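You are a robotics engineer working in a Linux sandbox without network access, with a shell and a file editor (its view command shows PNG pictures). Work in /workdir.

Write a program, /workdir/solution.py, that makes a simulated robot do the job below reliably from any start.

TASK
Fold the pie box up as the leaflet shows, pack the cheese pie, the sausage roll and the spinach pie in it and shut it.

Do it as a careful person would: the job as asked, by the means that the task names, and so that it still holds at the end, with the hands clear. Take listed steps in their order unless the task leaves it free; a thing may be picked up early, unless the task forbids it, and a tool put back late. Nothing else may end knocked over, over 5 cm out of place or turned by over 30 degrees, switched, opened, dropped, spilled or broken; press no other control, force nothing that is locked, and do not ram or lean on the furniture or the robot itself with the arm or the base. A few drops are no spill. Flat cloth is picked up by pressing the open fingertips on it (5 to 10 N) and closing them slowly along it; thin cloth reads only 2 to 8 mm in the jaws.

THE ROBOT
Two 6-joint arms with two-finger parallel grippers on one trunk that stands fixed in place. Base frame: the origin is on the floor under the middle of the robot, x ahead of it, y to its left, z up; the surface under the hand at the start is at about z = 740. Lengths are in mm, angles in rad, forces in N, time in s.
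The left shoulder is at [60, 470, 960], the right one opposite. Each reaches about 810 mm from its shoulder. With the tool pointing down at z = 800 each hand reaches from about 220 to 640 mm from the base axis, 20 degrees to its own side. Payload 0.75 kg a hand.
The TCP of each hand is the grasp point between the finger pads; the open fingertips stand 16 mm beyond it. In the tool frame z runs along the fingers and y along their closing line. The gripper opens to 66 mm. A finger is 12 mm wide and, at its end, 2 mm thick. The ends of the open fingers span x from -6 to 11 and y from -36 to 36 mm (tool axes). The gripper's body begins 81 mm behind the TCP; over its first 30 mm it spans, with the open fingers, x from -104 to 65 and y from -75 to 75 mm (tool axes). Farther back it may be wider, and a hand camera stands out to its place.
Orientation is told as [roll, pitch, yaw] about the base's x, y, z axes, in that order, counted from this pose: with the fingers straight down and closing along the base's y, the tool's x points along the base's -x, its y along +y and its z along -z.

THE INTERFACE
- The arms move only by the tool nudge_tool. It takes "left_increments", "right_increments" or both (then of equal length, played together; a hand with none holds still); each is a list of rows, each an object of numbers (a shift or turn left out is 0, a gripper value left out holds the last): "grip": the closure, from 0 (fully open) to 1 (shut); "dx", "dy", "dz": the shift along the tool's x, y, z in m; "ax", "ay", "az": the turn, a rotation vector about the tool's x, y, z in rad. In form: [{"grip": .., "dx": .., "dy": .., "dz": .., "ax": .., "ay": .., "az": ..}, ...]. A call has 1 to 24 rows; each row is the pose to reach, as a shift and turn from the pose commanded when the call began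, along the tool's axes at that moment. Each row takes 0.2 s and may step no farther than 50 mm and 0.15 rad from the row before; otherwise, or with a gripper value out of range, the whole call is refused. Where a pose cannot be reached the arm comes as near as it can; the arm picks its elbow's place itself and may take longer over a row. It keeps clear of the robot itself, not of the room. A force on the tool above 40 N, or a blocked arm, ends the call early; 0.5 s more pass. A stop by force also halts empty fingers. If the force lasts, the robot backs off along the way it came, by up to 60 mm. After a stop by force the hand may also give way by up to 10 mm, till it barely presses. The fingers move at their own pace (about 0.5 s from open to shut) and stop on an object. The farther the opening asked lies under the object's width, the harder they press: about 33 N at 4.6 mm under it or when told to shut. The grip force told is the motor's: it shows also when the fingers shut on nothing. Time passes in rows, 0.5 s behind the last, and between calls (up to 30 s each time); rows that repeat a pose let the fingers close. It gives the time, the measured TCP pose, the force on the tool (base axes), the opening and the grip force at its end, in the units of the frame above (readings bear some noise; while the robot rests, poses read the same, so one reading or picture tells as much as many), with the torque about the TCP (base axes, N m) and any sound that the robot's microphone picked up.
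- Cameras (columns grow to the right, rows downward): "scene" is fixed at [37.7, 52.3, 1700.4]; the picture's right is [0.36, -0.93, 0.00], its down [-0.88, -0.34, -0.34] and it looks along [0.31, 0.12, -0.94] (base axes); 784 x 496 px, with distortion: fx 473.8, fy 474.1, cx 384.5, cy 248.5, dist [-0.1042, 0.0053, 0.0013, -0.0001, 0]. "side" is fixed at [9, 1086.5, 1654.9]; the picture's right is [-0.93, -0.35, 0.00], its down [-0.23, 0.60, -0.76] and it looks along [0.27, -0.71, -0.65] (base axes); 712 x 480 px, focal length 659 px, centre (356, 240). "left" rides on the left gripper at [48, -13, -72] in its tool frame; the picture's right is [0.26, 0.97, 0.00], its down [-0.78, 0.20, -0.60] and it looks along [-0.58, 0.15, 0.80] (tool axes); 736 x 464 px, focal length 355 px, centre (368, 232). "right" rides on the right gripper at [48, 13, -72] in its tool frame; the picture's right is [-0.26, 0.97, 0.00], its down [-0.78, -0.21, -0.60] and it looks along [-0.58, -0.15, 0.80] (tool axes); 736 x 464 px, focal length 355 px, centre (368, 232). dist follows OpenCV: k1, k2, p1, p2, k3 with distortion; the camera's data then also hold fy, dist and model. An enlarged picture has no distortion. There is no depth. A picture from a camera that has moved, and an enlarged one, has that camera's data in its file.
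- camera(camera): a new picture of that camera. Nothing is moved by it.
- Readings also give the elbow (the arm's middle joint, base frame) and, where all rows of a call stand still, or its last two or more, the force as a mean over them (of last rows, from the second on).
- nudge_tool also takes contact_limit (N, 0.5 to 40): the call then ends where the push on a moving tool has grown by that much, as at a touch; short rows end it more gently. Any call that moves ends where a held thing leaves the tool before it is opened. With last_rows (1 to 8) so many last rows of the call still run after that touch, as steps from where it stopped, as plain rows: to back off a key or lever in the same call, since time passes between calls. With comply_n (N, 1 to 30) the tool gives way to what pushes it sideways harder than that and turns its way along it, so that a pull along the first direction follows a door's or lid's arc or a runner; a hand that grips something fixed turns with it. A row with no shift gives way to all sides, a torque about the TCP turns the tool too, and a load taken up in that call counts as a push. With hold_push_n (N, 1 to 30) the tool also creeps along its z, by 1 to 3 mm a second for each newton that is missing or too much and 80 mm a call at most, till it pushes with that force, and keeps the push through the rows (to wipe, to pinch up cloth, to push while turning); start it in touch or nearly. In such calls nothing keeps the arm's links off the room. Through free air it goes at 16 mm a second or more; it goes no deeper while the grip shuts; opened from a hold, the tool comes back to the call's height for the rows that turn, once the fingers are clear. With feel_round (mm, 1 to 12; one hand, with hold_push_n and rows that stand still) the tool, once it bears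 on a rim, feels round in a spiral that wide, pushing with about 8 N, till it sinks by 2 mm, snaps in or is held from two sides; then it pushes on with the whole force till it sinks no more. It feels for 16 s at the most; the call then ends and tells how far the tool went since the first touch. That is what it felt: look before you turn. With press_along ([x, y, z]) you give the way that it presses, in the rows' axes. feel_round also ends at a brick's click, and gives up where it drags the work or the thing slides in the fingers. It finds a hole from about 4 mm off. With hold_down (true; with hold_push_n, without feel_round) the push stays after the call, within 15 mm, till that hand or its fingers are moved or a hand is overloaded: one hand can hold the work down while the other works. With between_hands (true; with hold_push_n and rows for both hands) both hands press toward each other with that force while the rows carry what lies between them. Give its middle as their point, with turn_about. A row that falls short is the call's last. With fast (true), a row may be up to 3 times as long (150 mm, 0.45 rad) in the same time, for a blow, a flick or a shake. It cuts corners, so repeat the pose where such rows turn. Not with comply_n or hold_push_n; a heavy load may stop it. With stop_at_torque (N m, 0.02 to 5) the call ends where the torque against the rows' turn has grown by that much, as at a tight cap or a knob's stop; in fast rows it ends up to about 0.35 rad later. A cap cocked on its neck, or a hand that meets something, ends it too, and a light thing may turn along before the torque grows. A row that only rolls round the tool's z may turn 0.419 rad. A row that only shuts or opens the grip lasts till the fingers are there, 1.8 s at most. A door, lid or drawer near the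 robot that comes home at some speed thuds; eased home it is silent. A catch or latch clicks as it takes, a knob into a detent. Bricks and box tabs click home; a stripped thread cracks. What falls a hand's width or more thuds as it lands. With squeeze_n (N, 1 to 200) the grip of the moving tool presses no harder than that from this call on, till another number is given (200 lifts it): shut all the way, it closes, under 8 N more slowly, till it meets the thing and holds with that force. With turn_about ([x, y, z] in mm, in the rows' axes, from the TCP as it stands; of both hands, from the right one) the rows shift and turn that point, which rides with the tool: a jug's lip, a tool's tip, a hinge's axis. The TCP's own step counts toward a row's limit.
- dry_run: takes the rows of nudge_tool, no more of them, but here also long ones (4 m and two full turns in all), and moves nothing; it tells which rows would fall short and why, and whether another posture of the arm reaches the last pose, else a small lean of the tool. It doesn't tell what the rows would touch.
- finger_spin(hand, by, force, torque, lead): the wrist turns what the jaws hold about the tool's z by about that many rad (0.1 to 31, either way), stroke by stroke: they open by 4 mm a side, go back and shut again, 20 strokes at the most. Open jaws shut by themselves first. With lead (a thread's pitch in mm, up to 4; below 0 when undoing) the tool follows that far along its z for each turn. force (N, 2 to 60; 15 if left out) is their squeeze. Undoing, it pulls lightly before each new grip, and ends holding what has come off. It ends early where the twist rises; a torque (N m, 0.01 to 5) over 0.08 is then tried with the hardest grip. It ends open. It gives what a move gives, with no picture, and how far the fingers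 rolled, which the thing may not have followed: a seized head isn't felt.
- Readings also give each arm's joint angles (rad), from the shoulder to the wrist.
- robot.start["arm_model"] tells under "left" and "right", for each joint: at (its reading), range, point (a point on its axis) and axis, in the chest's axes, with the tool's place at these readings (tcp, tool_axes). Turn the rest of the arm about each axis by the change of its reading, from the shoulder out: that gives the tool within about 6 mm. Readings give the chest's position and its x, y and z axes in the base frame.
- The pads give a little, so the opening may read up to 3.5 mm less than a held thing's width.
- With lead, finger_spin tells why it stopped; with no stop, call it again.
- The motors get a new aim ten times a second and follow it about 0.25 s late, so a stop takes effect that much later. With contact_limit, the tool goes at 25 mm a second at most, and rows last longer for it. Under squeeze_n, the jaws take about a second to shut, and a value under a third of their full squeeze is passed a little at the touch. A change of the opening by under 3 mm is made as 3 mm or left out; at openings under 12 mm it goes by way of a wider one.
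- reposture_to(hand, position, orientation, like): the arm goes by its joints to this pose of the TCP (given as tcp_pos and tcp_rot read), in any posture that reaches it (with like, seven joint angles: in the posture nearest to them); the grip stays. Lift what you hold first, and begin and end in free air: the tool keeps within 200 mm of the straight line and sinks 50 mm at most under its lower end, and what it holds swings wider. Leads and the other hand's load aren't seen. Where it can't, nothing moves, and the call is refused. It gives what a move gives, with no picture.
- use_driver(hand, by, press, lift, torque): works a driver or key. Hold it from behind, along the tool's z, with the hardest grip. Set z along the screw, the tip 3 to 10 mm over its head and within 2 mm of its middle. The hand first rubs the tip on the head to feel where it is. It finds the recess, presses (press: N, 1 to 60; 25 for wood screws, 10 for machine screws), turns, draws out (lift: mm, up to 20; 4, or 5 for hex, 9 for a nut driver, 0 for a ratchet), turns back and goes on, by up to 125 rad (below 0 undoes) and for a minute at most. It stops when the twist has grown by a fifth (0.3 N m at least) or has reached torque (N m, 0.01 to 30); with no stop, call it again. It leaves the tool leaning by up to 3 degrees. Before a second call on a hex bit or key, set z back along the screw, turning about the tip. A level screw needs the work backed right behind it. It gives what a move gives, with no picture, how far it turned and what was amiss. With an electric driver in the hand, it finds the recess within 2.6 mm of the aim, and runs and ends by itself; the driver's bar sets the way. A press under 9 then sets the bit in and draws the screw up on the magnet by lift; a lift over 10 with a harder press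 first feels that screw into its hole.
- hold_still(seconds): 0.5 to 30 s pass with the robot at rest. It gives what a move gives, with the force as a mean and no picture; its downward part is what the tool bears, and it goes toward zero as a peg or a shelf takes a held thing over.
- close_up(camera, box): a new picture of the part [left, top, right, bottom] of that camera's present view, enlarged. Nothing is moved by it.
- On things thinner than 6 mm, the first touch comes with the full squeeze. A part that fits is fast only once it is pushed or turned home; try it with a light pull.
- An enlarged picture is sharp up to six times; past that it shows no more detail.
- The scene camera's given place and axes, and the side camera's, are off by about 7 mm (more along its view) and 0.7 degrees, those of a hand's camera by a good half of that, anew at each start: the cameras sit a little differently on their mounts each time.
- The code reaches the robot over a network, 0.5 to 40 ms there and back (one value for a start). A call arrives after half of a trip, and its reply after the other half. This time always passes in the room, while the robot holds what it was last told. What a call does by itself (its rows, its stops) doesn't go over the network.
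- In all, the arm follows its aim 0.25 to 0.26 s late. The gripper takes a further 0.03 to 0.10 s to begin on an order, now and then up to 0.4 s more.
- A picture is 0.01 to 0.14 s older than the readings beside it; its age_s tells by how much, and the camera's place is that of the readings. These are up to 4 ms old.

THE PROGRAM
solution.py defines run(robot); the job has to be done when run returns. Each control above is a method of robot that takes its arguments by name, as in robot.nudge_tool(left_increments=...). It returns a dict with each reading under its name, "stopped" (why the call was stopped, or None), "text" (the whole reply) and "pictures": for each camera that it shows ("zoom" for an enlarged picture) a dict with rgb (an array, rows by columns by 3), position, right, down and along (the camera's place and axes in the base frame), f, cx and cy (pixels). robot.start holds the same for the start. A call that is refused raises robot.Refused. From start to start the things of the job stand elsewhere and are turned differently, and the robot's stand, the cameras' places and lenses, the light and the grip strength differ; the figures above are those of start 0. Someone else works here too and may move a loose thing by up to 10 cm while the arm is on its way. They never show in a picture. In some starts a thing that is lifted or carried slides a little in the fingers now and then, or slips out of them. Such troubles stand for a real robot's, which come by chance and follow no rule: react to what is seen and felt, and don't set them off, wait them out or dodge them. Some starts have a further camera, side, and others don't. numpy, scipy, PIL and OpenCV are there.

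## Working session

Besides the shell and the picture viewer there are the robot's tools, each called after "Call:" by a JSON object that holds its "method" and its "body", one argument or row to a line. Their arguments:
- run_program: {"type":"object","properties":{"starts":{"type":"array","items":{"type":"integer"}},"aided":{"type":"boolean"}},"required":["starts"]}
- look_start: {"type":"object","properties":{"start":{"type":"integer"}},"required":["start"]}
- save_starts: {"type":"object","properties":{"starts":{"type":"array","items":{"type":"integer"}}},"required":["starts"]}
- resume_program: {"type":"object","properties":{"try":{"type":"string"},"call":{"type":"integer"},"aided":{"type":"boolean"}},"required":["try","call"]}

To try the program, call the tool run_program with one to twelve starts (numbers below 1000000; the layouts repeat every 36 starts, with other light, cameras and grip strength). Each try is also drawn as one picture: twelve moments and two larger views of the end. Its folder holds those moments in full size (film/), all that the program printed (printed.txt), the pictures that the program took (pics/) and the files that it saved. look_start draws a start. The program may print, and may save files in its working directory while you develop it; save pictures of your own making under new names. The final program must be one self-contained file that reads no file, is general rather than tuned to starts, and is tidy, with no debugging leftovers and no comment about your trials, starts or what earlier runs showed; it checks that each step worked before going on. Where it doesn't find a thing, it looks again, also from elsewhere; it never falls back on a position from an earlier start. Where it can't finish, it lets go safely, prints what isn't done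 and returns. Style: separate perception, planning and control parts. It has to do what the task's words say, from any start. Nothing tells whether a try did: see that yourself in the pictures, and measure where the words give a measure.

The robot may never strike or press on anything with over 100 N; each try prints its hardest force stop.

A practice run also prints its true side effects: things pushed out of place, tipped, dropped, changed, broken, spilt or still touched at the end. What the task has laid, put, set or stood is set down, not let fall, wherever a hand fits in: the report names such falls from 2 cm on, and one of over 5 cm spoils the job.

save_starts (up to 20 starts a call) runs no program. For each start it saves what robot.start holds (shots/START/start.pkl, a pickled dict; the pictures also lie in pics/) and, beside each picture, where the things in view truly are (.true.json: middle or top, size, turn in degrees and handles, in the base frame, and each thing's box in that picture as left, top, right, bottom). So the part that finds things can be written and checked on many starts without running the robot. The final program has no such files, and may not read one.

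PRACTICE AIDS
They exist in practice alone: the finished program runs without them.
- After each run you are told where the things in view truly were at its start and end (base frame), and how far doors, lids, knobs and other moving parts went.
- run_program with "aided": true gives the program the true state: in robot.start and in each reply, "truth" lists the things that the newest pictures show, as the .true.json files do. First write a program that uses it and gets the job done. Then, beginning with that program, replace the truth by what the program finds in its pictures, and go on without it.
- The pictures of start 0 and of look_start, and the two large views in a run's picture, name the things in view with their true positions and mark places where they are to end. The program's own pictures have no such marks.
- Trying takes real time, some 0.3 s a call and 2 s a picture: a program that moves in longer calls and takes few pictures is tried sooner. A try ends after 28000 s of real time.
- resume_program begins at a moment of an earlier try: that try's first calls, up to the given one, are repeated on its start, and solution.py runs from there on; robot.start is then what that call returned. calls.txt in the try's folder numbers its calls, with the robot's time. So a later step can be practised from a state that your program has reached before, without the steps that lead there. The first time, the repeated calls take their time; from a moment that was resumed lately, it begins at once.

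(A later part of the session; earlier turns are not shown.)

```bash
cd /workdir && wc -l src/*.py
```

```text
   142 src/a_geo.py
    88 src/b_box.py
   121 src/c_arm.py
   128 src/d_space.py
   161 src/e_motion.py
   309 src/f_see.py
    66 src/g2_eyes.py
   172 src/g_find.py
   291 src/h_moves.py
   220 src/i_plan.py
   135 src/j_hands.py
   482 src/k_job.py
  2315 total
```

```bash
cd /workdir && cat src/h_moves.py
```

```text
class Stroke:
    """A path for one hand in the frame of the box. make turns a key into a tool pose and an opening of the jaws.

    The first leg holds only the start; each further leg leads on to the next key in short steps.
    """

    def __init__(self, hand, make, keys, over=False, stride=10.0):
        self.hand, self.over = hand, over
        keys = np.array(keys, float).reshape(len(keys), -1)
        self.legs = [[make(*keys[0])]]
        for a, b in zip(keys, keys[1:]):
            (start, was), (end, width) = make(*a), make(*b)
            shift, angle = start.gap(end)
            count = 1 + int(max(shift / stride, angle / 0.09, abs(width - was) / 12))
            self.legs.append([make(*(a + (b - a) * (i + 1) / count)) for i in range(count)])
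        self.keys = [leg[-1] for leg in self.legs]
        self.start, self.end = self.keys[0][0], self.keys[-1][0]


def fingertip(y):
    return TIP + vec(0, y, 0)


def own_frames(angles):
    return Box(Pose(), angles).frames()


def beside(side, finger=-1, frame=Pose()):
    """Makes poses from keys (u, v, z, lean, tilt, heading, opening) told for the right side; mirrored for the left.

    The point is that of one fingertip, or with finger 0 the middle between them.
    """
    s = SIDES[side]

    def make(u, v, z, lean, tilt, heading, width):
        if s < 0:
            lean, heading = 180 - lean, 180 - heading
        tip = fingertip(finger * s * width / 2)
        return frame @ tool_pose(vec(s * u, v, z), lean, tilt, lean - 90 - heading, tip), width

    return make


def pinching(hand, grasp, back, width):
    """Brings the open jaws along their own line to a grasp."""
    return Stroke(hand, lambda distance: (grasp @ Pose((0, 0, -distance)), width), [back, 0], stride=15)


def across_card(u, v, pointing, up):
    """A grasp of the flat blank by its faces, the fingers pointing to that azimuth and the tool's y up or down."""
    z, y = vec(np.cos(rad(pointing)), np.sin(rad(pointing)), 0), up * UP
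    R = np.stack([np.cross(y, z), y, z], 1)
    return Pose(vec(u, v, 1) - R @ TIP, R)


WALLS = {"back": 1, "front": -1}
EAR_LENGTH = 54.5


def pinning(wall):
    """Sets the right hand's shut fingers on a wall's right ear."""
    def make(z):
        return tool_pose(vec(122, WALLS[wall] * 88, z), 0, 32, 0 if wall == "back" else 180), 0

    return Stroke("right", make, [30, 3], stride=14)


def prying(wall):
    """Sets a fingertip of the left hand on the table just off the end of a wall's left ear."""
    def make(z):
        return tool_pose(vec(-153, WALLS[wall] * 85, z), 180, 7, 0, fingertip(OPEN / 2)), OPEN

    return Stroke("left", make, [25, 1], stride=12)


def by_the_ear(wall, angle, ear_angle):
    """The tool that holds a wall's left ear."""
    ear = "left %s ear" % wall
    grasp = across_card(-119, 87, -27, -1) if wall == "back" else across_card(-118, -94, 23, 1)
    return own_frames({wall: angle, ear: ear_angle})[ear] @ grasp + 2 * UP


def room_under(wall, angles):
    """How much lower than on the flat blank a finger can pass under a wall's ear."""
    return np.clip(20 * np.sin(rad(angles[wall])), 0, 14)


def ear_is_up(wall, angles):
    return EAR_LENGTH * np.sin(rad(angles["left %s ear" % wall])) + room_under(wall, angles) > 14


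def wall_raising(wall, angles):
    """Slips a finger under a wall's left ear, shuts the jaws at the fourth key and rolls the wall upright."""
    s, now = WALLS[wall], angles[wall]
    R = by_the_ear(wall, 0, 45 - 0.38 * now).R
    frame = own_frames({wall: now})[wall] @ Pose(-room_under(wall, angles) * UP)

    def make(share, u, z, angle, ear_angle, width):
        under = frame @ Pose(vec(u, s * (87 - 0.4 * (u + 119)), z) - R @ fingertip(s * 22), R)
        return under.toward(by_the_ear(wall, angle, ear_angle), share), width

    first = now + 2, 42 - 0.38 * now
    keys = [(0, u, z, *first, 44) for u, z in ((-165, 30), (-160, 7), (-122, 7))]
    keys += [(1, -122, 7, *pair, 0) for pair in (first, (45 + now / 2, 25 - now / 4), (90, 0))]
    return Stroke("left", make, keys, over=True)


def wall_creasing(wall):
    """Rolls the held wall far past upright, so that it stands once it springs back."""
    top = (156, -32) if wall == "back" else (146, -27)
    return Stroke("left", lambda *angles: (by_the_ear(wall, *angles), 0), [(90, 0), (135, -22), top, (106, -3)], over=True)


def front_grip(angle=90, lean=23):
    return pinching("left", own_frames({"front": angle})["front"] @ across_card(-35, -100.5, 90 - lean, -1), 45, 40)


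def side_grip(side, lean=24, height=32):
    return pinching(side, beside(side)(88.3, 4, height, -90, lean, -90, 0)[0], 75, 26)


PIVOTS = {"right": vec(-140, 0, 0), "left": vec(91, 0, 0)}


def tipped(side, angle):
    """The box with that side lifted by the angle; a side wall that still lies flat stays on the table."""
    R = turn((0, -SIDES[side] * rad(angle), 0))
    return Pose(PIVOTS[side] - R @ PIVOTS[side], R)


def back_ear_folding(side, angles):
    """One finger sweeps the back ear in, below the lid's wing. The back wall gives way unless it is locked already."""
    s, ear = SIDES[side], side + " back ear"
    first, last = ((-22, 52, -100, 30), (-28, 50, -100, 30)) if s > 0 else ((-10, 50, -90, 30), (-10, 55, -110, 30))

    def behind(angle, out, up, gap, back=angles["back"]):
        return tuple(own_frames({"back": back, ear: angle})[ear]((s * (88.5 + out), 58.5 + up, 1 - gap)) * (s, 1, 1))

    farthest = behind(157, 43, 25, 3, 66) if s > 0 else behind(150, 42, 32, 3)
    keys = [behind(0, 85, 60, 26) + first, behind(0, 42, 35, 24) + first, behind(0, 42, 34, 3) + first,
            behind(35, 42, 33, 3) + first, behind(70, 42, 32, 3) + first, behind(110, 42, 31, 3) + last,
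            farthest + last, (80, 8, 62) + last, (125, -15, 85, -15 if s > 0 else 0, 46, -95, 0)]
    return Stroke(side, beside(side), keys)


def front_ear_folding(side):
    keys = [(140, -82, 85, 0, 42), (130, -80, 28, 0, 42), (126, -38, 28, 0, 42), (103, -19, 28, 0, 44),
            (75, -18, 28, 5, 46), (54, -35, 30, 15, 48), (78, -18, 50, 5, 42), (130, -25, 80, 0, 42)]
    return Stroke(side, beside(side), [key + (-95, 0) if side == "right" else key[:3] + (12, 38, -90, 0) for key in keys])


def side_raising(side):
    """The open jaws go round the side wall's end like a fork, and the lower finger lifts it upright."""
    leans = (10, 8, 0, -12, -22) if side == "right" else (0, 0, -5, -10, -15)

    def under(radius, angle):
        c, s = np.cos(rad(angle)), np.sin(rad(angle))
        return 90.7 + radius * c + 2 * s, -25 if side == "right" else -25 - angle / 6, radius * s - 1

    keys = [(250, -25, -18, leans[0], 62), (185, -25, -24, leans[0], 62), under(85, 5) + (leans[1], 60),
            under(66, 30) + (leans[2], 54), under(56, 60) + (leans[3], 46), under(54, 89) + (leans[4], 40)]
    keys += [under(*polar) + (leans[3], 46) for polar in ((56, 60), (80, 40), (150, 38), (170, 45))]
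    return Stroke(side, beside(side), [key + (90, OPEN) for key in keys])


def back_squaring(angles):
    """Takes the folded right back ear from above and draws the back wall upright by it."""
    ear = "right back ear"
    grasp = own_frames({"back": 90, ear: 90})[ear].inverse() @ beside("right")(88.5, 20, 32, -90, 31, -90, 0)[0]

    def make(back, angle, ear_angle, width):
        return own_frames({"back": angle, ear: ear_angle})[ear] @ grasp @ Pose((0, 0, -back)), width

    now = angles["back"], angles[ear]
    return Stroke("left", make, [(50, *now, 30), (0, *now, 30), (0, *now, 0), (0, 93, 89, 0)], stride=6)


def side_rolling(side, angles):
    """One finger pushes the side wall upright, rolls its inner half over the ears and ends with the jaws round it."""
    if side == "right":
        first, rest = (0, 29, -106), ((-10, 32, -97), (-30, 33, -90), (-50, 30, -90), (-70, 26, -90), (-82, 23, -90))
    else:
        first, rest = (-15, 17, -109), ((-22, 19, -101), (-40, 22, -92), (-60, 22, -90), (-80, 23, -90), (-90, 22, -90))
    slope = rad(np.clip(angles[side + " outer"], 38, 50))
    end, height = 90.7 + 133 * np.cos(slope), 133 * np.sin(slope)
    points = [(end + 19, -18, height - 24), (160, -18, height / 2 + 27), (125, -18, 84), (92, -15, 95), (52, -12, 96),
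              (42, -8, 70), (50, -2, 42), (70, 2, 25)]
    widths = 50, 50, 50, 55, 56, 56, 45, 23
    return Stroke(side, beside(side), [(*p, *attitude, w) for p, attitude, w in zip(points, (first,) * 3 + rest, widths)])


def side_locking(side):
    return beside(side)(87, 4, 27, -90, 23, -90, 0)[0]


class Berth:
    """Where a pastry goes in the box, how the tool leans to the front and sideways, and how far off its middle it is held."""

    def __init__(self, u, v, lean, sideways, ahead=0):
        self.u, self.v, self.lean, self.sideways, self.ahead = u, v, lean, sideways, ahead


BERTHS = {"cheese pie": Berth(-50, 22, 22, 18), "spinach pie": Berth(52, 26, 22, -18), "sausage roll": Berth(1, -5, 14, 0, 9)}


def leaning(point, lean, sideways):
    R = turn((0, rad(sideways), 0)) @ tool_pose(vec(0, 0, 0), -90, lean, -90).R
    return Pose(point - R @ TIP, R)


def picking(hand, name, height):
    """Comes down on a pastry, in a frame at its middle whose x lies along the closing line."""
    berth = BERTHS[name]

    def make(z):
        return leaning(vec(0, -berth.ahead, height + z), berth.lean - 3, 0.3 * berth.sideways), OPEN

    return Stroke(hand, make, [70, 20, 0], stride=12)


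def placing(hand, name):
    berth, width = BERTHS[name], PASTRIES[name].width
    short = min(0, 8 - berth.v)

    def make(out, back, z, sideways):
        return leaning(vec(berth.u * out, berth.v + short * back, z), berth.lean, berth.sideways * sideways), width

    return Stroke(hand, make, [(0.5, 1, 100, 0.5), (0.6, 1, 60, 0.8), (0.85, 0.5, 29, 1), (1, 0, 19, 1)], stride=12)


def upright_lid(angles):
    """The frame in which the lid stands as it would on an upright back wall."""
    return own_frames(angles)["lid"] @ own_frames({"back": 90})["lid"].inverse()


def lid_grip(angles):
    return pinching("right", beside("right", frame=upright_lid(angles))(66, 58.5, 103, 0, 66, 180, 0)[0], 85, 40)


def wing_folding(side, angles):
    """One finger sweeps the wing round to the front while the other stays behind the lid."""
    path = [(85, -22, 65, 56), (44, -14, 54, 56), (34, 25, 54, 56), (10, 42, 54, 58), (-15, 41, 54, 56),
            (-32, 30, 54, 40), (-37, 20, 54, 23), (-15, 42, 54, 56), (15, 44, 54, 58), (60, 44, 70, 58)]
    keys = [(83 + out, 58.5 - ahead, 65 + up, 0, 62, 180, width) for out, ahead, up, width in path]
    return Stroke(side, beside(side, 1, upright_lid(angles)), keys)


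def tuck_folding(angles):
    """Folds the tuck flap only so far that it stays springy enough to hold the lid shut."""
    path = [(-22, 75, 56), (-14, 38, 56), (20, 40, 56), (42, 18, 58), (45, -5, 58), (40, -22, 52), (45, -5, 58),
            (48, 20, 60), (45, 65, 60)]
    keys = [(30, 58.5 - ahead, 179 + up, 0, 15, 0, width) for ahead, up, width in path]
    return Stroke("left", beside("left", -1, upright_lid(angles)), keys)


def tuck_grip(angles):
    return pinching("left", own_frames(angles)["tuck"] @ across_card(-25, 272.5, -90, -1), 60, 40)


def shutting(angles):
    """The jaws straddle the lid's edge, one finger on the lid and one on the tuck flap, and steer the flap inside."""
    hinge, upright = own_frames(angles)["lid"]((-10, 122.7, 1)), beside("left")(0, 0, 0, 0, 0, 180, 0)[0].R

    def along(angle):
        return vec(0, -np.sin(rad(angle)), np.cos(rad(angle)))

    def on_lid(lid):
        return hinge + 78.8 * along(lid) + along(lid - 90)

    def on_tuck(lid, tuck):
        return hinge + 113.8 * along(lid) + 29 * along(lid + tuck) + along(lid + tuck - 90)

    def make(u, v, z, pitch, width):
        R = turn((rad(pitch), 0, 0)) @ upright
        return Pose(vec(u, v, z) - R @ TIP, R), width

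    def key(point, pitch, width, finger):
        return (*make(*point, pitch, width)[0](fingertip(finger * width / 2)), pitch, width)

    def on_both(lid, tuck):
        span = on_lid(lid) - on_tuck(lid, tuck)
        return key(on_lid(lid), deg(np.arctan2(span[2], span[1])), norm(span), -1)

    first = on_tuck(angles["lid"], angles["tuck"])
    keys = [key(point, -5, 60, 1) for point in (first + 30 * UP, first, on_tuck(10, 78), on_tuck(25, 85))]
    keys += [key(on_tuck(42, 92), -5, 56, 1)]
    keys += [on_both(*pair) for pair in ((42, 92), (48, 105), (55, 113), (62, 113), (70, 111))]
    keys += [key(on_lid(lid), pitch, width, -1) for lid, pitch, width in ((71, 14, 52), (76, 5, 62), (84, -4, 62), (93, -8, 62))]
    return Stroke("left", make, keys, stride=6)
```

```bash
cd /workdir && cat src/k_job.py
```

```text
class Hold:
    """A hand's hold on the box: the tool in the box's frame, the box's place on the table and how it is lifted from there."""

    def __init__(self, grasp, flat):
        self.grasp, self.flat, self.lift = grasp, flat, Pose()

    @property
    def lifted(self):
        """The side that is off the table, if any."""
        return None if self.lift.R[2, 2] > 0.999 else "right" if self.lift.R[2, 0] > 0 else "left"

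    def note(self, pose):
        """Takes in that the box is seen at this pose, where it has turned or slid in the jaws."""
        tool, flat = self.flat @ self.lift @ self.grasp, pose @ self.lift.inverse()
        self.flat = on_table(*flat.p[:2], Box(flat).yaw)
        self.grasp = (self.flat @ self.lift).inverse() @ tool


def close_to(a, b, mm, degrees):
    shift, angle = a.gap(b)
    return shift < mm and angle < rad(degrees)


class Job:
    """Does the steps in their order. What is seen of the box tells which step is next, so a failed one is done again."""

    TRIES = 4

    def __init__(self, robot):
        self.world = World()
        self.hands = Hands(robot, self.world)
        self.eyes = Eyes(self.hands)
        self.planner = Planner(self.hands.arms, self.world)
        self.holds, self.locked = {}, set()
        self.surveyed, self.carried = False, None

    @property
    def box(self):
        return self.world.box

    @property
    def angles(self):
        return self.world.box.angles

    def steps(self):
        """Each step's name, whether it is done, how it is done and the creases that it works on."""
        angles = self.angles if self.box else Box(Pose()).angles
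        yield "find the things", self.surveyed, self.survey, []
        for wall in WALLS:
            yield "raise the %s wall" % wall, angles[wall] > 62, partial(self.raise_wall, wall), [wall, "left %s ear" % wall]
        for side in ("right", "left"):
            locked, chain = side in self.locked, [side + " " + part for part in ("outer", "top", "inner")]
            for wall in WALLS:
                ear = "%s %s ear" % (side, wall)
                yield "fold the %s in" % ear, locked or angles[ear] > 70, partial(self.fold_ear, side, wall), [ear]
            yield "raise the %s side" % side, locked or angles[chain[0]] > 35, partial(self.raise_side, side), chain[:1]
            if side == "right":
                yield "set the back wall upright", locked or angles["back"] > 83, self.square_back, ["back"]
            yield "roll and lock the %s side" % side, locked, partial(self.lock_side, side), chain
        for name in BERTHS:
            yield "pack the %s" % name, name in self.world.packed, partial(self.pack, name), []
        yield "fold the lid's left wing", angles["left wing"] > 80, partial(self.fold_wing, "left"), ["left wing"]
        yield "fold the tuck flap", angles["tuck"] > 48, self.fold_tuck, ["tuck"]
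        yield "fold the lid's right wing", angles["right wing"] > 80, partial(self.fold_wing, "right"), ["right wing"]
        yield "shut the lid", angles["lid"] > 84, self.shut, ["lid", "tuck"]

    def run(self):
        tries = Counter()
        while True:
            left = [(name, step, creases) for name, done, step, creases in self.steps() if not done]
            if not left or tries[left[0][0]] >= self.TRIES:
                break
            tries[left[0][0]] += 1
            self.attempt(*left[0])
        self.clear_hands()
        print("Not done: " + "; ".join(step[0] for step in left) if left else "The box is folded, packed and shut.")

    def attempt(self, name, step, creases):
        try:
            step()
        except (Trouble, self.hands.robot.Refused) as trouble:
            print("Could not %s: %s" % (name, trouble))
            self.recover(creases)

    def clear_hands(self):
        """Sets down what is held, lets go and takes both hands out of the way, as far as that can be done."""
        moves = [self.put_back] + [partial(self.withdraw, hand) for hand in HANDS if hand not in self.holds]
        moves += [partial(move, hand) for hand in self.holds for move in (self.let_go, self.withdraw)]
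        for move in moves:
            try:
                move()
            except (Trouble, self.hands.robot.Refused) as trouble:
                print("While clearing the hands: %s" % trouble)
        self.holds = {}

    def withdraw(self, hand):
        hands = self.hands
        if np.abs(hands.goal[hand] - hands.arms[hand].home).max() > 0.05:
            hands.send({hand: hands.toward(hand, hands.arms[hand].q.copy(), 2)}, {hand: max(hands.width(hand), 26)},
                       squeeze_n=200)
            try:
                hands.draw_back(hand, 50)
            finally:
                hands.home(hand)

    def put_back(self):
        """Sets a pastry that is still in the hand down where it was taken."""
        if self.carried is not None:
            (stroke, frame), self.carried = self.carried, None
            if self.hands.width(stroke.hand) > 15:
                self.hands.enter(stroke, frame, keep_grip=True)
                self.hands.send({stroke.hand: self.hands.line(stroke.hand, frame @ stroke.end + UP, step=12)})
                self.hands.jaws(stroke.hand, OPEN, 3, squeeze_n=200)

    def recover(self, creases):
        self.clear_hands()
        if self.surveyed:
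            try:
                self.look({name: self.angles[name] for name in creases}, 25, 12, 45)
            except Trouble as trouble:
                print("While looking again: %s" % trouble)

    def survey(self):
        hands, world = self.hands, self.world
        hands.send({hand: hands.swing(hand, arm.home) for hand, arm in hands.arms.items()}, dict.fromkeys(HANDS, OPEN))
        view = self.eyes.table()
        fit = find_box([view], {}, {})
        if fit.agreement < 0.6:
            raise Trouble("the blank is not to be seen")
        world.box = fit.box
        self.find_things(view)
        self.calibrate()
        self.find_things(self.eyes.table())
        self.surveyed = True

    def find_things(self, view):
        world, reach = self.world, np.vstack(outlines(self.box))
        leaflet = find_leaflet(view) or on_table(reach[:, 0].max(), 0, 0)
        world.leaflet = leaflet @ Pose((max(0, leaflet.inverse()(reach)[:, 0].max() + 4), 0, 0))
        world.near_edge = reach[:, 0].min()
        world.tray = find_tray(view)
        if world.tray is not None:
            world.table_end = on_table(0, TRAY.placed(world.tray).points[:, 1].min(), 0)
        world.pastries = find_pastries(view, self.box, leaflet, list(PASTRIES))

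    def calibrate(self):
        sightings = {}
        for hand in HANDS:
            sightings[hand] = []
            for q in self.planner.viewpoints(hand):
                self.hands.go(hand, q)
                sightings[hand] += filter(None, [self.eyes.sight_blank(hand, self.box)])
            self.hands.home(hand)
            if len(sightings[hand]) < 3:
                raise Trouble("the %s hand's camera does not see the blank well" % hand)
        fit = Fit([self.eyes.overhead(np.vstack(outlines(self.box)))], self.box, floating(15, 2), {}).solve()
        if not close_to(fit.box.pose, self.box.pose, 25, 4):
            raise Trouble("the blank has been moved")
        self.eyes.scene, pose = calibrate(self.hands.arms, Sighting(fit, 0.1), sightings)
        self.world.box = Box(pose)

    def creases(self):
        """Where each crease is taken to be while it isn't worked on, and how many degrees it may be off."""
        result = {name: (angle, 3) if angle > 10 else (0, 2) for name, angle in self.angles.items() if name != "floor"}
        if self.angles["back"] > 10:
            result["back"] = self.angles["back"], 7
        for side in self.locked:
            result.update({side + " " + part: (90, 0) for part in ("back ear", "front ear", "outer", "top", "inner")})
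            result.update(dict.fromkeys(WALLS, (89, 1)))
        return result

    def look(self, expected=None, mm=8, degrees=4, doubt=20):
        """Brings what is known of the box up to date; expected tells where creases should be that were worked on."""
        creases, pose_doubt, pivot = self.creases(), lying(mm, degrees), (0, 0, 0)
        for hold in self.holds.values():
            pose_doubt += vec(0, 0, 1.5, rad(1.2), rad(1.2), 0)
            if hold.lifted:
                pose_doubt[3], pivot = rad(4), PIVOTS[hold.lifted]
            if hold.lifted == "right":
                creases.update({"left top": (6, 3), "left inner": (4, 3)})
        creases.update({name: (angle, doubt) for name, angle in (expected or {}).items()})
        angles, doubts = ({name: pair[i] for name, pair in creases.items()} for i in (0, 1))
        self.world.box = self.perceive(Box(self.box.pose, angles), pose_doubt, doubts, pivot)

    def perceive(self, box, pose_doubt, doubts, pivot):
        fit = self.eyes.box(box, pose_doubt, doubts, pivot)
        if fit.agreement < 0.6:
            fit = self.eyes.box(box, np.maximum(pose_doubt, lying(60, 20)), doubts, pivot)
        if fit.agreement < 0.6:
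            raise Trouble("the box is not where it should be")
        return fit.box

    def confirm(self):
        """Looks again once a hand has arrived, since the box may have been moved meanwhile."""
        before = self.box.pose
        self.look()
        if not close_to(before, self.box.pose, 12, 6):
            raise Trouble("the box has been moved")

    def approach(self, plan):
        """Goes to the start of the stroke that plan makes from the creases' angles, and gives that stroke."""
        self.hands.enter(plan(self.angles), self.box.pose)
        self.confirm()
        return plan(self.angles)

    def take(self, hand, plan):
        """Pinches the box."""
        stroke = self.approach(plan)
        self.hands.perform(stroke, self.box.pose)
        self.hands.jaws(hand, 0, 2)
        self.note_hold(hand)

    def note_hold(self, hand):
        self.holds[hand] = Hold(self.box.pose.inverse() @ self.hands.pose(hand), self.box.pose)

    def let_go(self, hand, distance=70):
        hold = self.holds.get(hand)
        if hold:
            if hold.lifted:
                self.move_box(hand, [hold.flat @ hold.lift, hold.flat])
            del self.holds[hand]
            self.hands.jaws(hand, 28, 2)
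            self.hands.draw_back(hand, distance)

    def move_box(self, hand, poses):
        self.hands.glide(hand, *[pose @ self.holds[hand].grasp for pose in along_way(poses, 14)], rest=1)
        self.world.box = Box(poses[-1], self.angles)

    def stands_for(self, station, flat):
        """Whether a place of the box is near the one chosen for a step and will do for it."""
        return close_to(flat, self.planner.place(station), 25, 8) and self.planner.suits(station, flat, 3)

    def shift(self, hand, station):
        """Takes the held box to its place for a step, lifted on the way as it is at the higher end."""
        hold, goal = self.holds[hand], self.planner.place(station)
        self.hands.home(OTHER[hand])
        lift = min(hold.lift, station.lift, key=lambda pose: pose.R[2, 2])
        way = [pose @ lift for pose in self.planner.way(hold.flat, goal, lift)]
        self.move_box(hand, [hold.flat @ hold.lift] + way + [goal @ station.lift])
        hold.flat, hold.lift = goal, station.lift

    def carry(self, hand, station):
        """Shifts the held box until it is seen to stand right for a step."""
        hold = self.holds[hand]
        for _ in range(3):
            if close_to(hold.lift, station.lift, 13, 4.5) and self.stands_for(station, hold.flat):
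                return
            self.shift(hand, station)
            self.look(mm=12, degrees=6)
            if not close_to(self.box.pose, hold.flat @ hold.lift, 35, 16):
                raise Trouble("the box has not come along")
            hold.note(self.box.pose)

    def slide(self, station):
        """Slides the flat-sided blank toward its place for a step, a fingertip of each hand on it, till it will do."""
        for _ in range(5):
            if self.planner.suits(station, self.box.pose, 5):
                return
            way = [self.box.pose] + along_way(self.planner.way(self.box.pose, self.planner.place(station)), 12)
            enough = next((i for i, pose in enumerate(way) if self.planner.suits(station, pose, 10)), len(way))
            paths = {hand: self.planner.pad(hand, way[:enough + 4]) for hand in HANDS}
            paths = {hand: path for hand, path in paths.items() if len(path) > min(3, len(way) - 1)}
            if not paths:
                break
            count = min(len(path) for path in paths.values())
            for hand, path in paths.items():
                self.hands.go(hand, self.hands.arms[hand].posture(path[0] + 27 * UP), 0)
            self.confirm()
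            self.hands.drag({hand: path[:count] for hand, path in paths.items()})
            self.world.box = Box(way[count - 1], self.angles)
            self.look(mm=25, degrees=12)
        raise Trouble("the blank does not slide to its place")

    def pry_ear(self, wall):
        """The right hand pins the blank while the left hand lifts the wall's left ear off the table."""
        hands, ear = self.hands, "left %s ear" % wall
        hands.enter(prying(wall), self.box.pose)
        hands.perform(self.approach(lambda angles: pinning(wall)), self.box.pose)
        hands.pin("right", 22)
        for _ in range(3):
            self.look()
            hands.enter(prying(wall), self.box.pose)
            hands.perform(prying(wall), self.box.pose)
            hands.pry("left", self.box.pose((-143, WALLS[wall] * 85, 0)), -self.box.pose.R[:, 0], EAR_LENGTH)
            self.look({ear: 22})
            if ear_is_up(wall, self.angles):
                break
        hands.unload("right", vec(0, -20, 50))
        hands.home("right")
        if not ear_is_up(wall, self.angles):
            raise Trouble("the ear stays flat")

    def raise_wall(self, wall):
        hands, ear = self.hands, "left %s ear" % wall
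        self.slide(wall_station(wall, self.angles))
        if not ear_is_up(wall, self.angles):
            self.pry_ear(wall)
        hands.home("right")
        stroke = self.approach(partial(wall_raising, wall))
        hands.perform(stroke, self.box.pose, slice(1, 4))
        hands.jaws("left", 0)
        hands.perform(stroke, self.box.pose, slice(4, None))
        self.holds["left"] = hold = Hold(stroke.end, self.box.pose)
        self.look({wall: 88, ear: 0})
        if self.angles[wall] < 62:
            raise Trouble("the ear has slipped from the jaws")
        if wall == "back":
            self.shift("left", wall_station("front", self.angles))
        hands.perform(wall_creasing(wall), hold.flat, slice(1, -1))
        hands.wait(10)
        hands.perform(wall_creasing(wall), hold.flat, slice(-1, None))
        del self.holds["left"]
        hands.jaws("left", 28, 3)
        hands.draw_back("left", 50)
        self.world.box = self.box.but({wall: 85, ear: 0})
        hands.home("left")
        self.look({wall: 84, ear: 0}, 15, 7)

    def hold_for(self, side):
        """Has the other hand hold the box while a side is folded; gives that hand."""
        hand = OTHER[side]
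        if hand not in self.holds:
            self.let_go(side)
            if side == "right":
                self.hands.home("right")
                self.take(hand, lambda angles: front_grip(angles["front"]))
                self.hands.glide(hand, self.box.pose @ front_grip().end, rest=1)
                self.note_hold(hand)
                self.world.box = self.box.but({"front": 90})
            else:
                self.hands.home("left")
                self.take(hand, lambda angles: side_grip("right"))
        return hand

    def fold_ear(self, side, wall):
        self.carry(self.hold_for(side), ear_station(side, self.angles))
        stroke = back_ear_folding(side, self.angles) if wall == "back" else front_ear_folding(side)
        self.sweep(stroke, -2, 10, {"%s %s ear" % (side, wall): 89})

    def sweep(self, stroke, pause, seconds, expected):
        """Makes a folding stroke, holding the crease at its farthest for a while so that it sets, and looks."""
        self.hands.enter(stroke, self.box.pose)
        self.hands.perform(stroke, self.box.pose, slice(1, pause))
        self.hands.wait(seconds)
        self.hands.perform(stroke, self.box.pose, slice(pause, None))
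        self.look(expected)

    def raise_side(self, side):
        self.carry(self.hold_for(side), raising_station(side, self.angles))
        self.sweep(side_raising(side), -4, 10, {side + " outer": 50})

    def square_back(self):
        self.carry(self.hold_for("right"), rolling_station("right", self.angles))
        self.let_go("left", 45)
        self.look({"front": 88})
        self.hands.perform(self.approach(back_squaring), self.box.pose, slice(1, 3))
        self.hands.jaws("left", 0)
        self.hands.perform(back_squaring(self.angles), self.box.pose, slice(3, None))
        self.hands.jaws("left", 0)
        self.hands.jaws("left", 26, 2)
        self.hands.glide("left", self.hands.meant("left") + 70 * UP)
        self.look({"back": 86})

    def lock_side(self, side):
        """Rolls the side's inner wall over the ears, squeezes it flat and presses its tabs into the floor's slots."""
        hands = self.hands
        self.carry(self.hold_for(side), rolling_station(side, self.angles))
        stroke, clicks = side_rolling(side, self.angles), hands.clicks
        hands.enter(stroke, self.box.pose)
        try:
            hands.perform(stroke, self.box.pose)
            hands.glide(side, self.box.pose @ side_locking(side), rest=5, width=0)
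            hands.jaws(side, 0, 4, squeeze_n=6)
            q = hands.arms[side].q.copy()
            for force in (12, 17, 22):
                if hands.clicks < clicks + 2:
                    hands.bear(side, -force * UP, q, rows=2)
        finally:
            if hands.clicks >= clicks + 2:
                self.locked.add(side)
            hands.send({side: [hands.arms[side].q.copy()] * 3}, {side: 22 if side in self.locked else OPEN}, squeeze_n=200)
            hands.draw_back(side, 70)
        if side not in self.locked:
            raise Trouble("the tabs did not click home")
        self.look()

    def set_at(self, station):
        """Has the left hand slide the made-up box to its place for a step, unless it stands there."""
        for hand in list(self.holds):
            self.let_go(hand)
        if not self.stands_for(station, self.box.pose):
            self.hands.home("right")
            self.take("left", lambda angles: turning_grip())
            self.carry("left", station)
            self.let_go("left")
            self.hands.home("left")
            self.look()

    def find_pastries(self):
        view = self.eyes.table()
        self.world.tray = find_tray(view) or self.world.tray
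        names = [name for name in PASTRIES if name not in self.world.packed]
        self.world.pastries = find_pastries(view, self.box, self.world.leaflet, names)

    def spot(self, hand, name):
        """Where the hand's camera shows a pastry that was last seen close by, or None."""
        pose = self.world.pastries[name]
        view = self.eyes.from_hand(hand, pose(PASTRIES[name].points * (2.5, 2.5, 1)))
        pose, share = fit_pastry(view, self.box, name, pose)
        return pose if share > 0.4 else None

    def pack(self, name):
        hands, hand, world, width = self.hands, "right", self.world, PASTRIES[name].width
        self.set_at(packing_station(self.angles))
        hands.home(*HANDS)
        self.find_pastries()
        if name not in world.pastries:
            raise Trouble("it is not to be seen")
        stroke, frame = self.planner.grasp(hand, name)
        hands.enter(stroke, frame)
        before, now = world.pastries[name], self.spot(hand, name)
        if now is None or not close_to(before, now, 12, 15):
            raise Trouble("it has been moved")
        frame = now @ before.inverse() @ frame
        del world.pastries[name]
        hands.perform(stroke, frame)
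        hands.jaws(hand, OPEN)
        self.carried = stroke, frame
        hands.jaws(hand, 0, 8, squeeze_n=4)
        hands.glide(hand, hands.meant(hand) + 90 * UP, step=20)
        self.feel(hand, width)
        stroke = placing(hand, name)
        hands.enter(stroke, self.box.pose, keep_grip=True)
        self.confirm()
        self.feel(hand, width)
        hands.perform(stroke, self.box.pose, keep_grip=True)
        self.feel(hand, width)
        hands.jaws(hand, hands.width(hand) + 12, 4)
        self.carried = None
        world.packed[name] = Pose((BERTHS[name].u, BERTHS[name].v, 2))
        hands.glide(hand, hands.meant(hand) @ Pose((0, 0, -25)), self.box.pose @ stroke.start, step=15, squeeze_n=200)
        hands.home(hand)
        self.look()

    def feel(self, hand, width):
        if not width - 16 < self.hands.width(hand) < width + 6:
            raise Trouble("it is not in the jaws as it should be")

    def hold_lid(self):
        if "right" not in self.holds:
            self.set_at(lid_station(self.angles))
            self.take("right", lid_grip)

    def fold_wing(self, side):
        if side == "left":
            self.hold_lid()
        elif "left" not in self.holds:
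            self.take("left", tuck_grip)
            self.let_go("right", 80)
        self.sweep(wing_folding(side, self.angles), -3, 8, {side + " wing": 90})

    def fold_tuck(self):
        self.hold_lid()
        self.sweep(tuck_folding(self.angles), -3, 0.5, {"tuck": 62})

    def shut(self):
        hands = self.hands
        self.set_at(lid_station(self.angles))
        hands.home("right")
        hands.perform(self.approach(shutting), self.box.pose)
        hands.wait(10)
        hands.glide("left", hands.meant("left") + 60 * UP, step=10)
        self.world.box = self.box.but({"lid": 90, "tuck": 88})
        hands.home("left")
        hands.wait(10)
        self.look({"lid": 90, "tuck": 88})


def run(robot):
    Job(robot).run()
```

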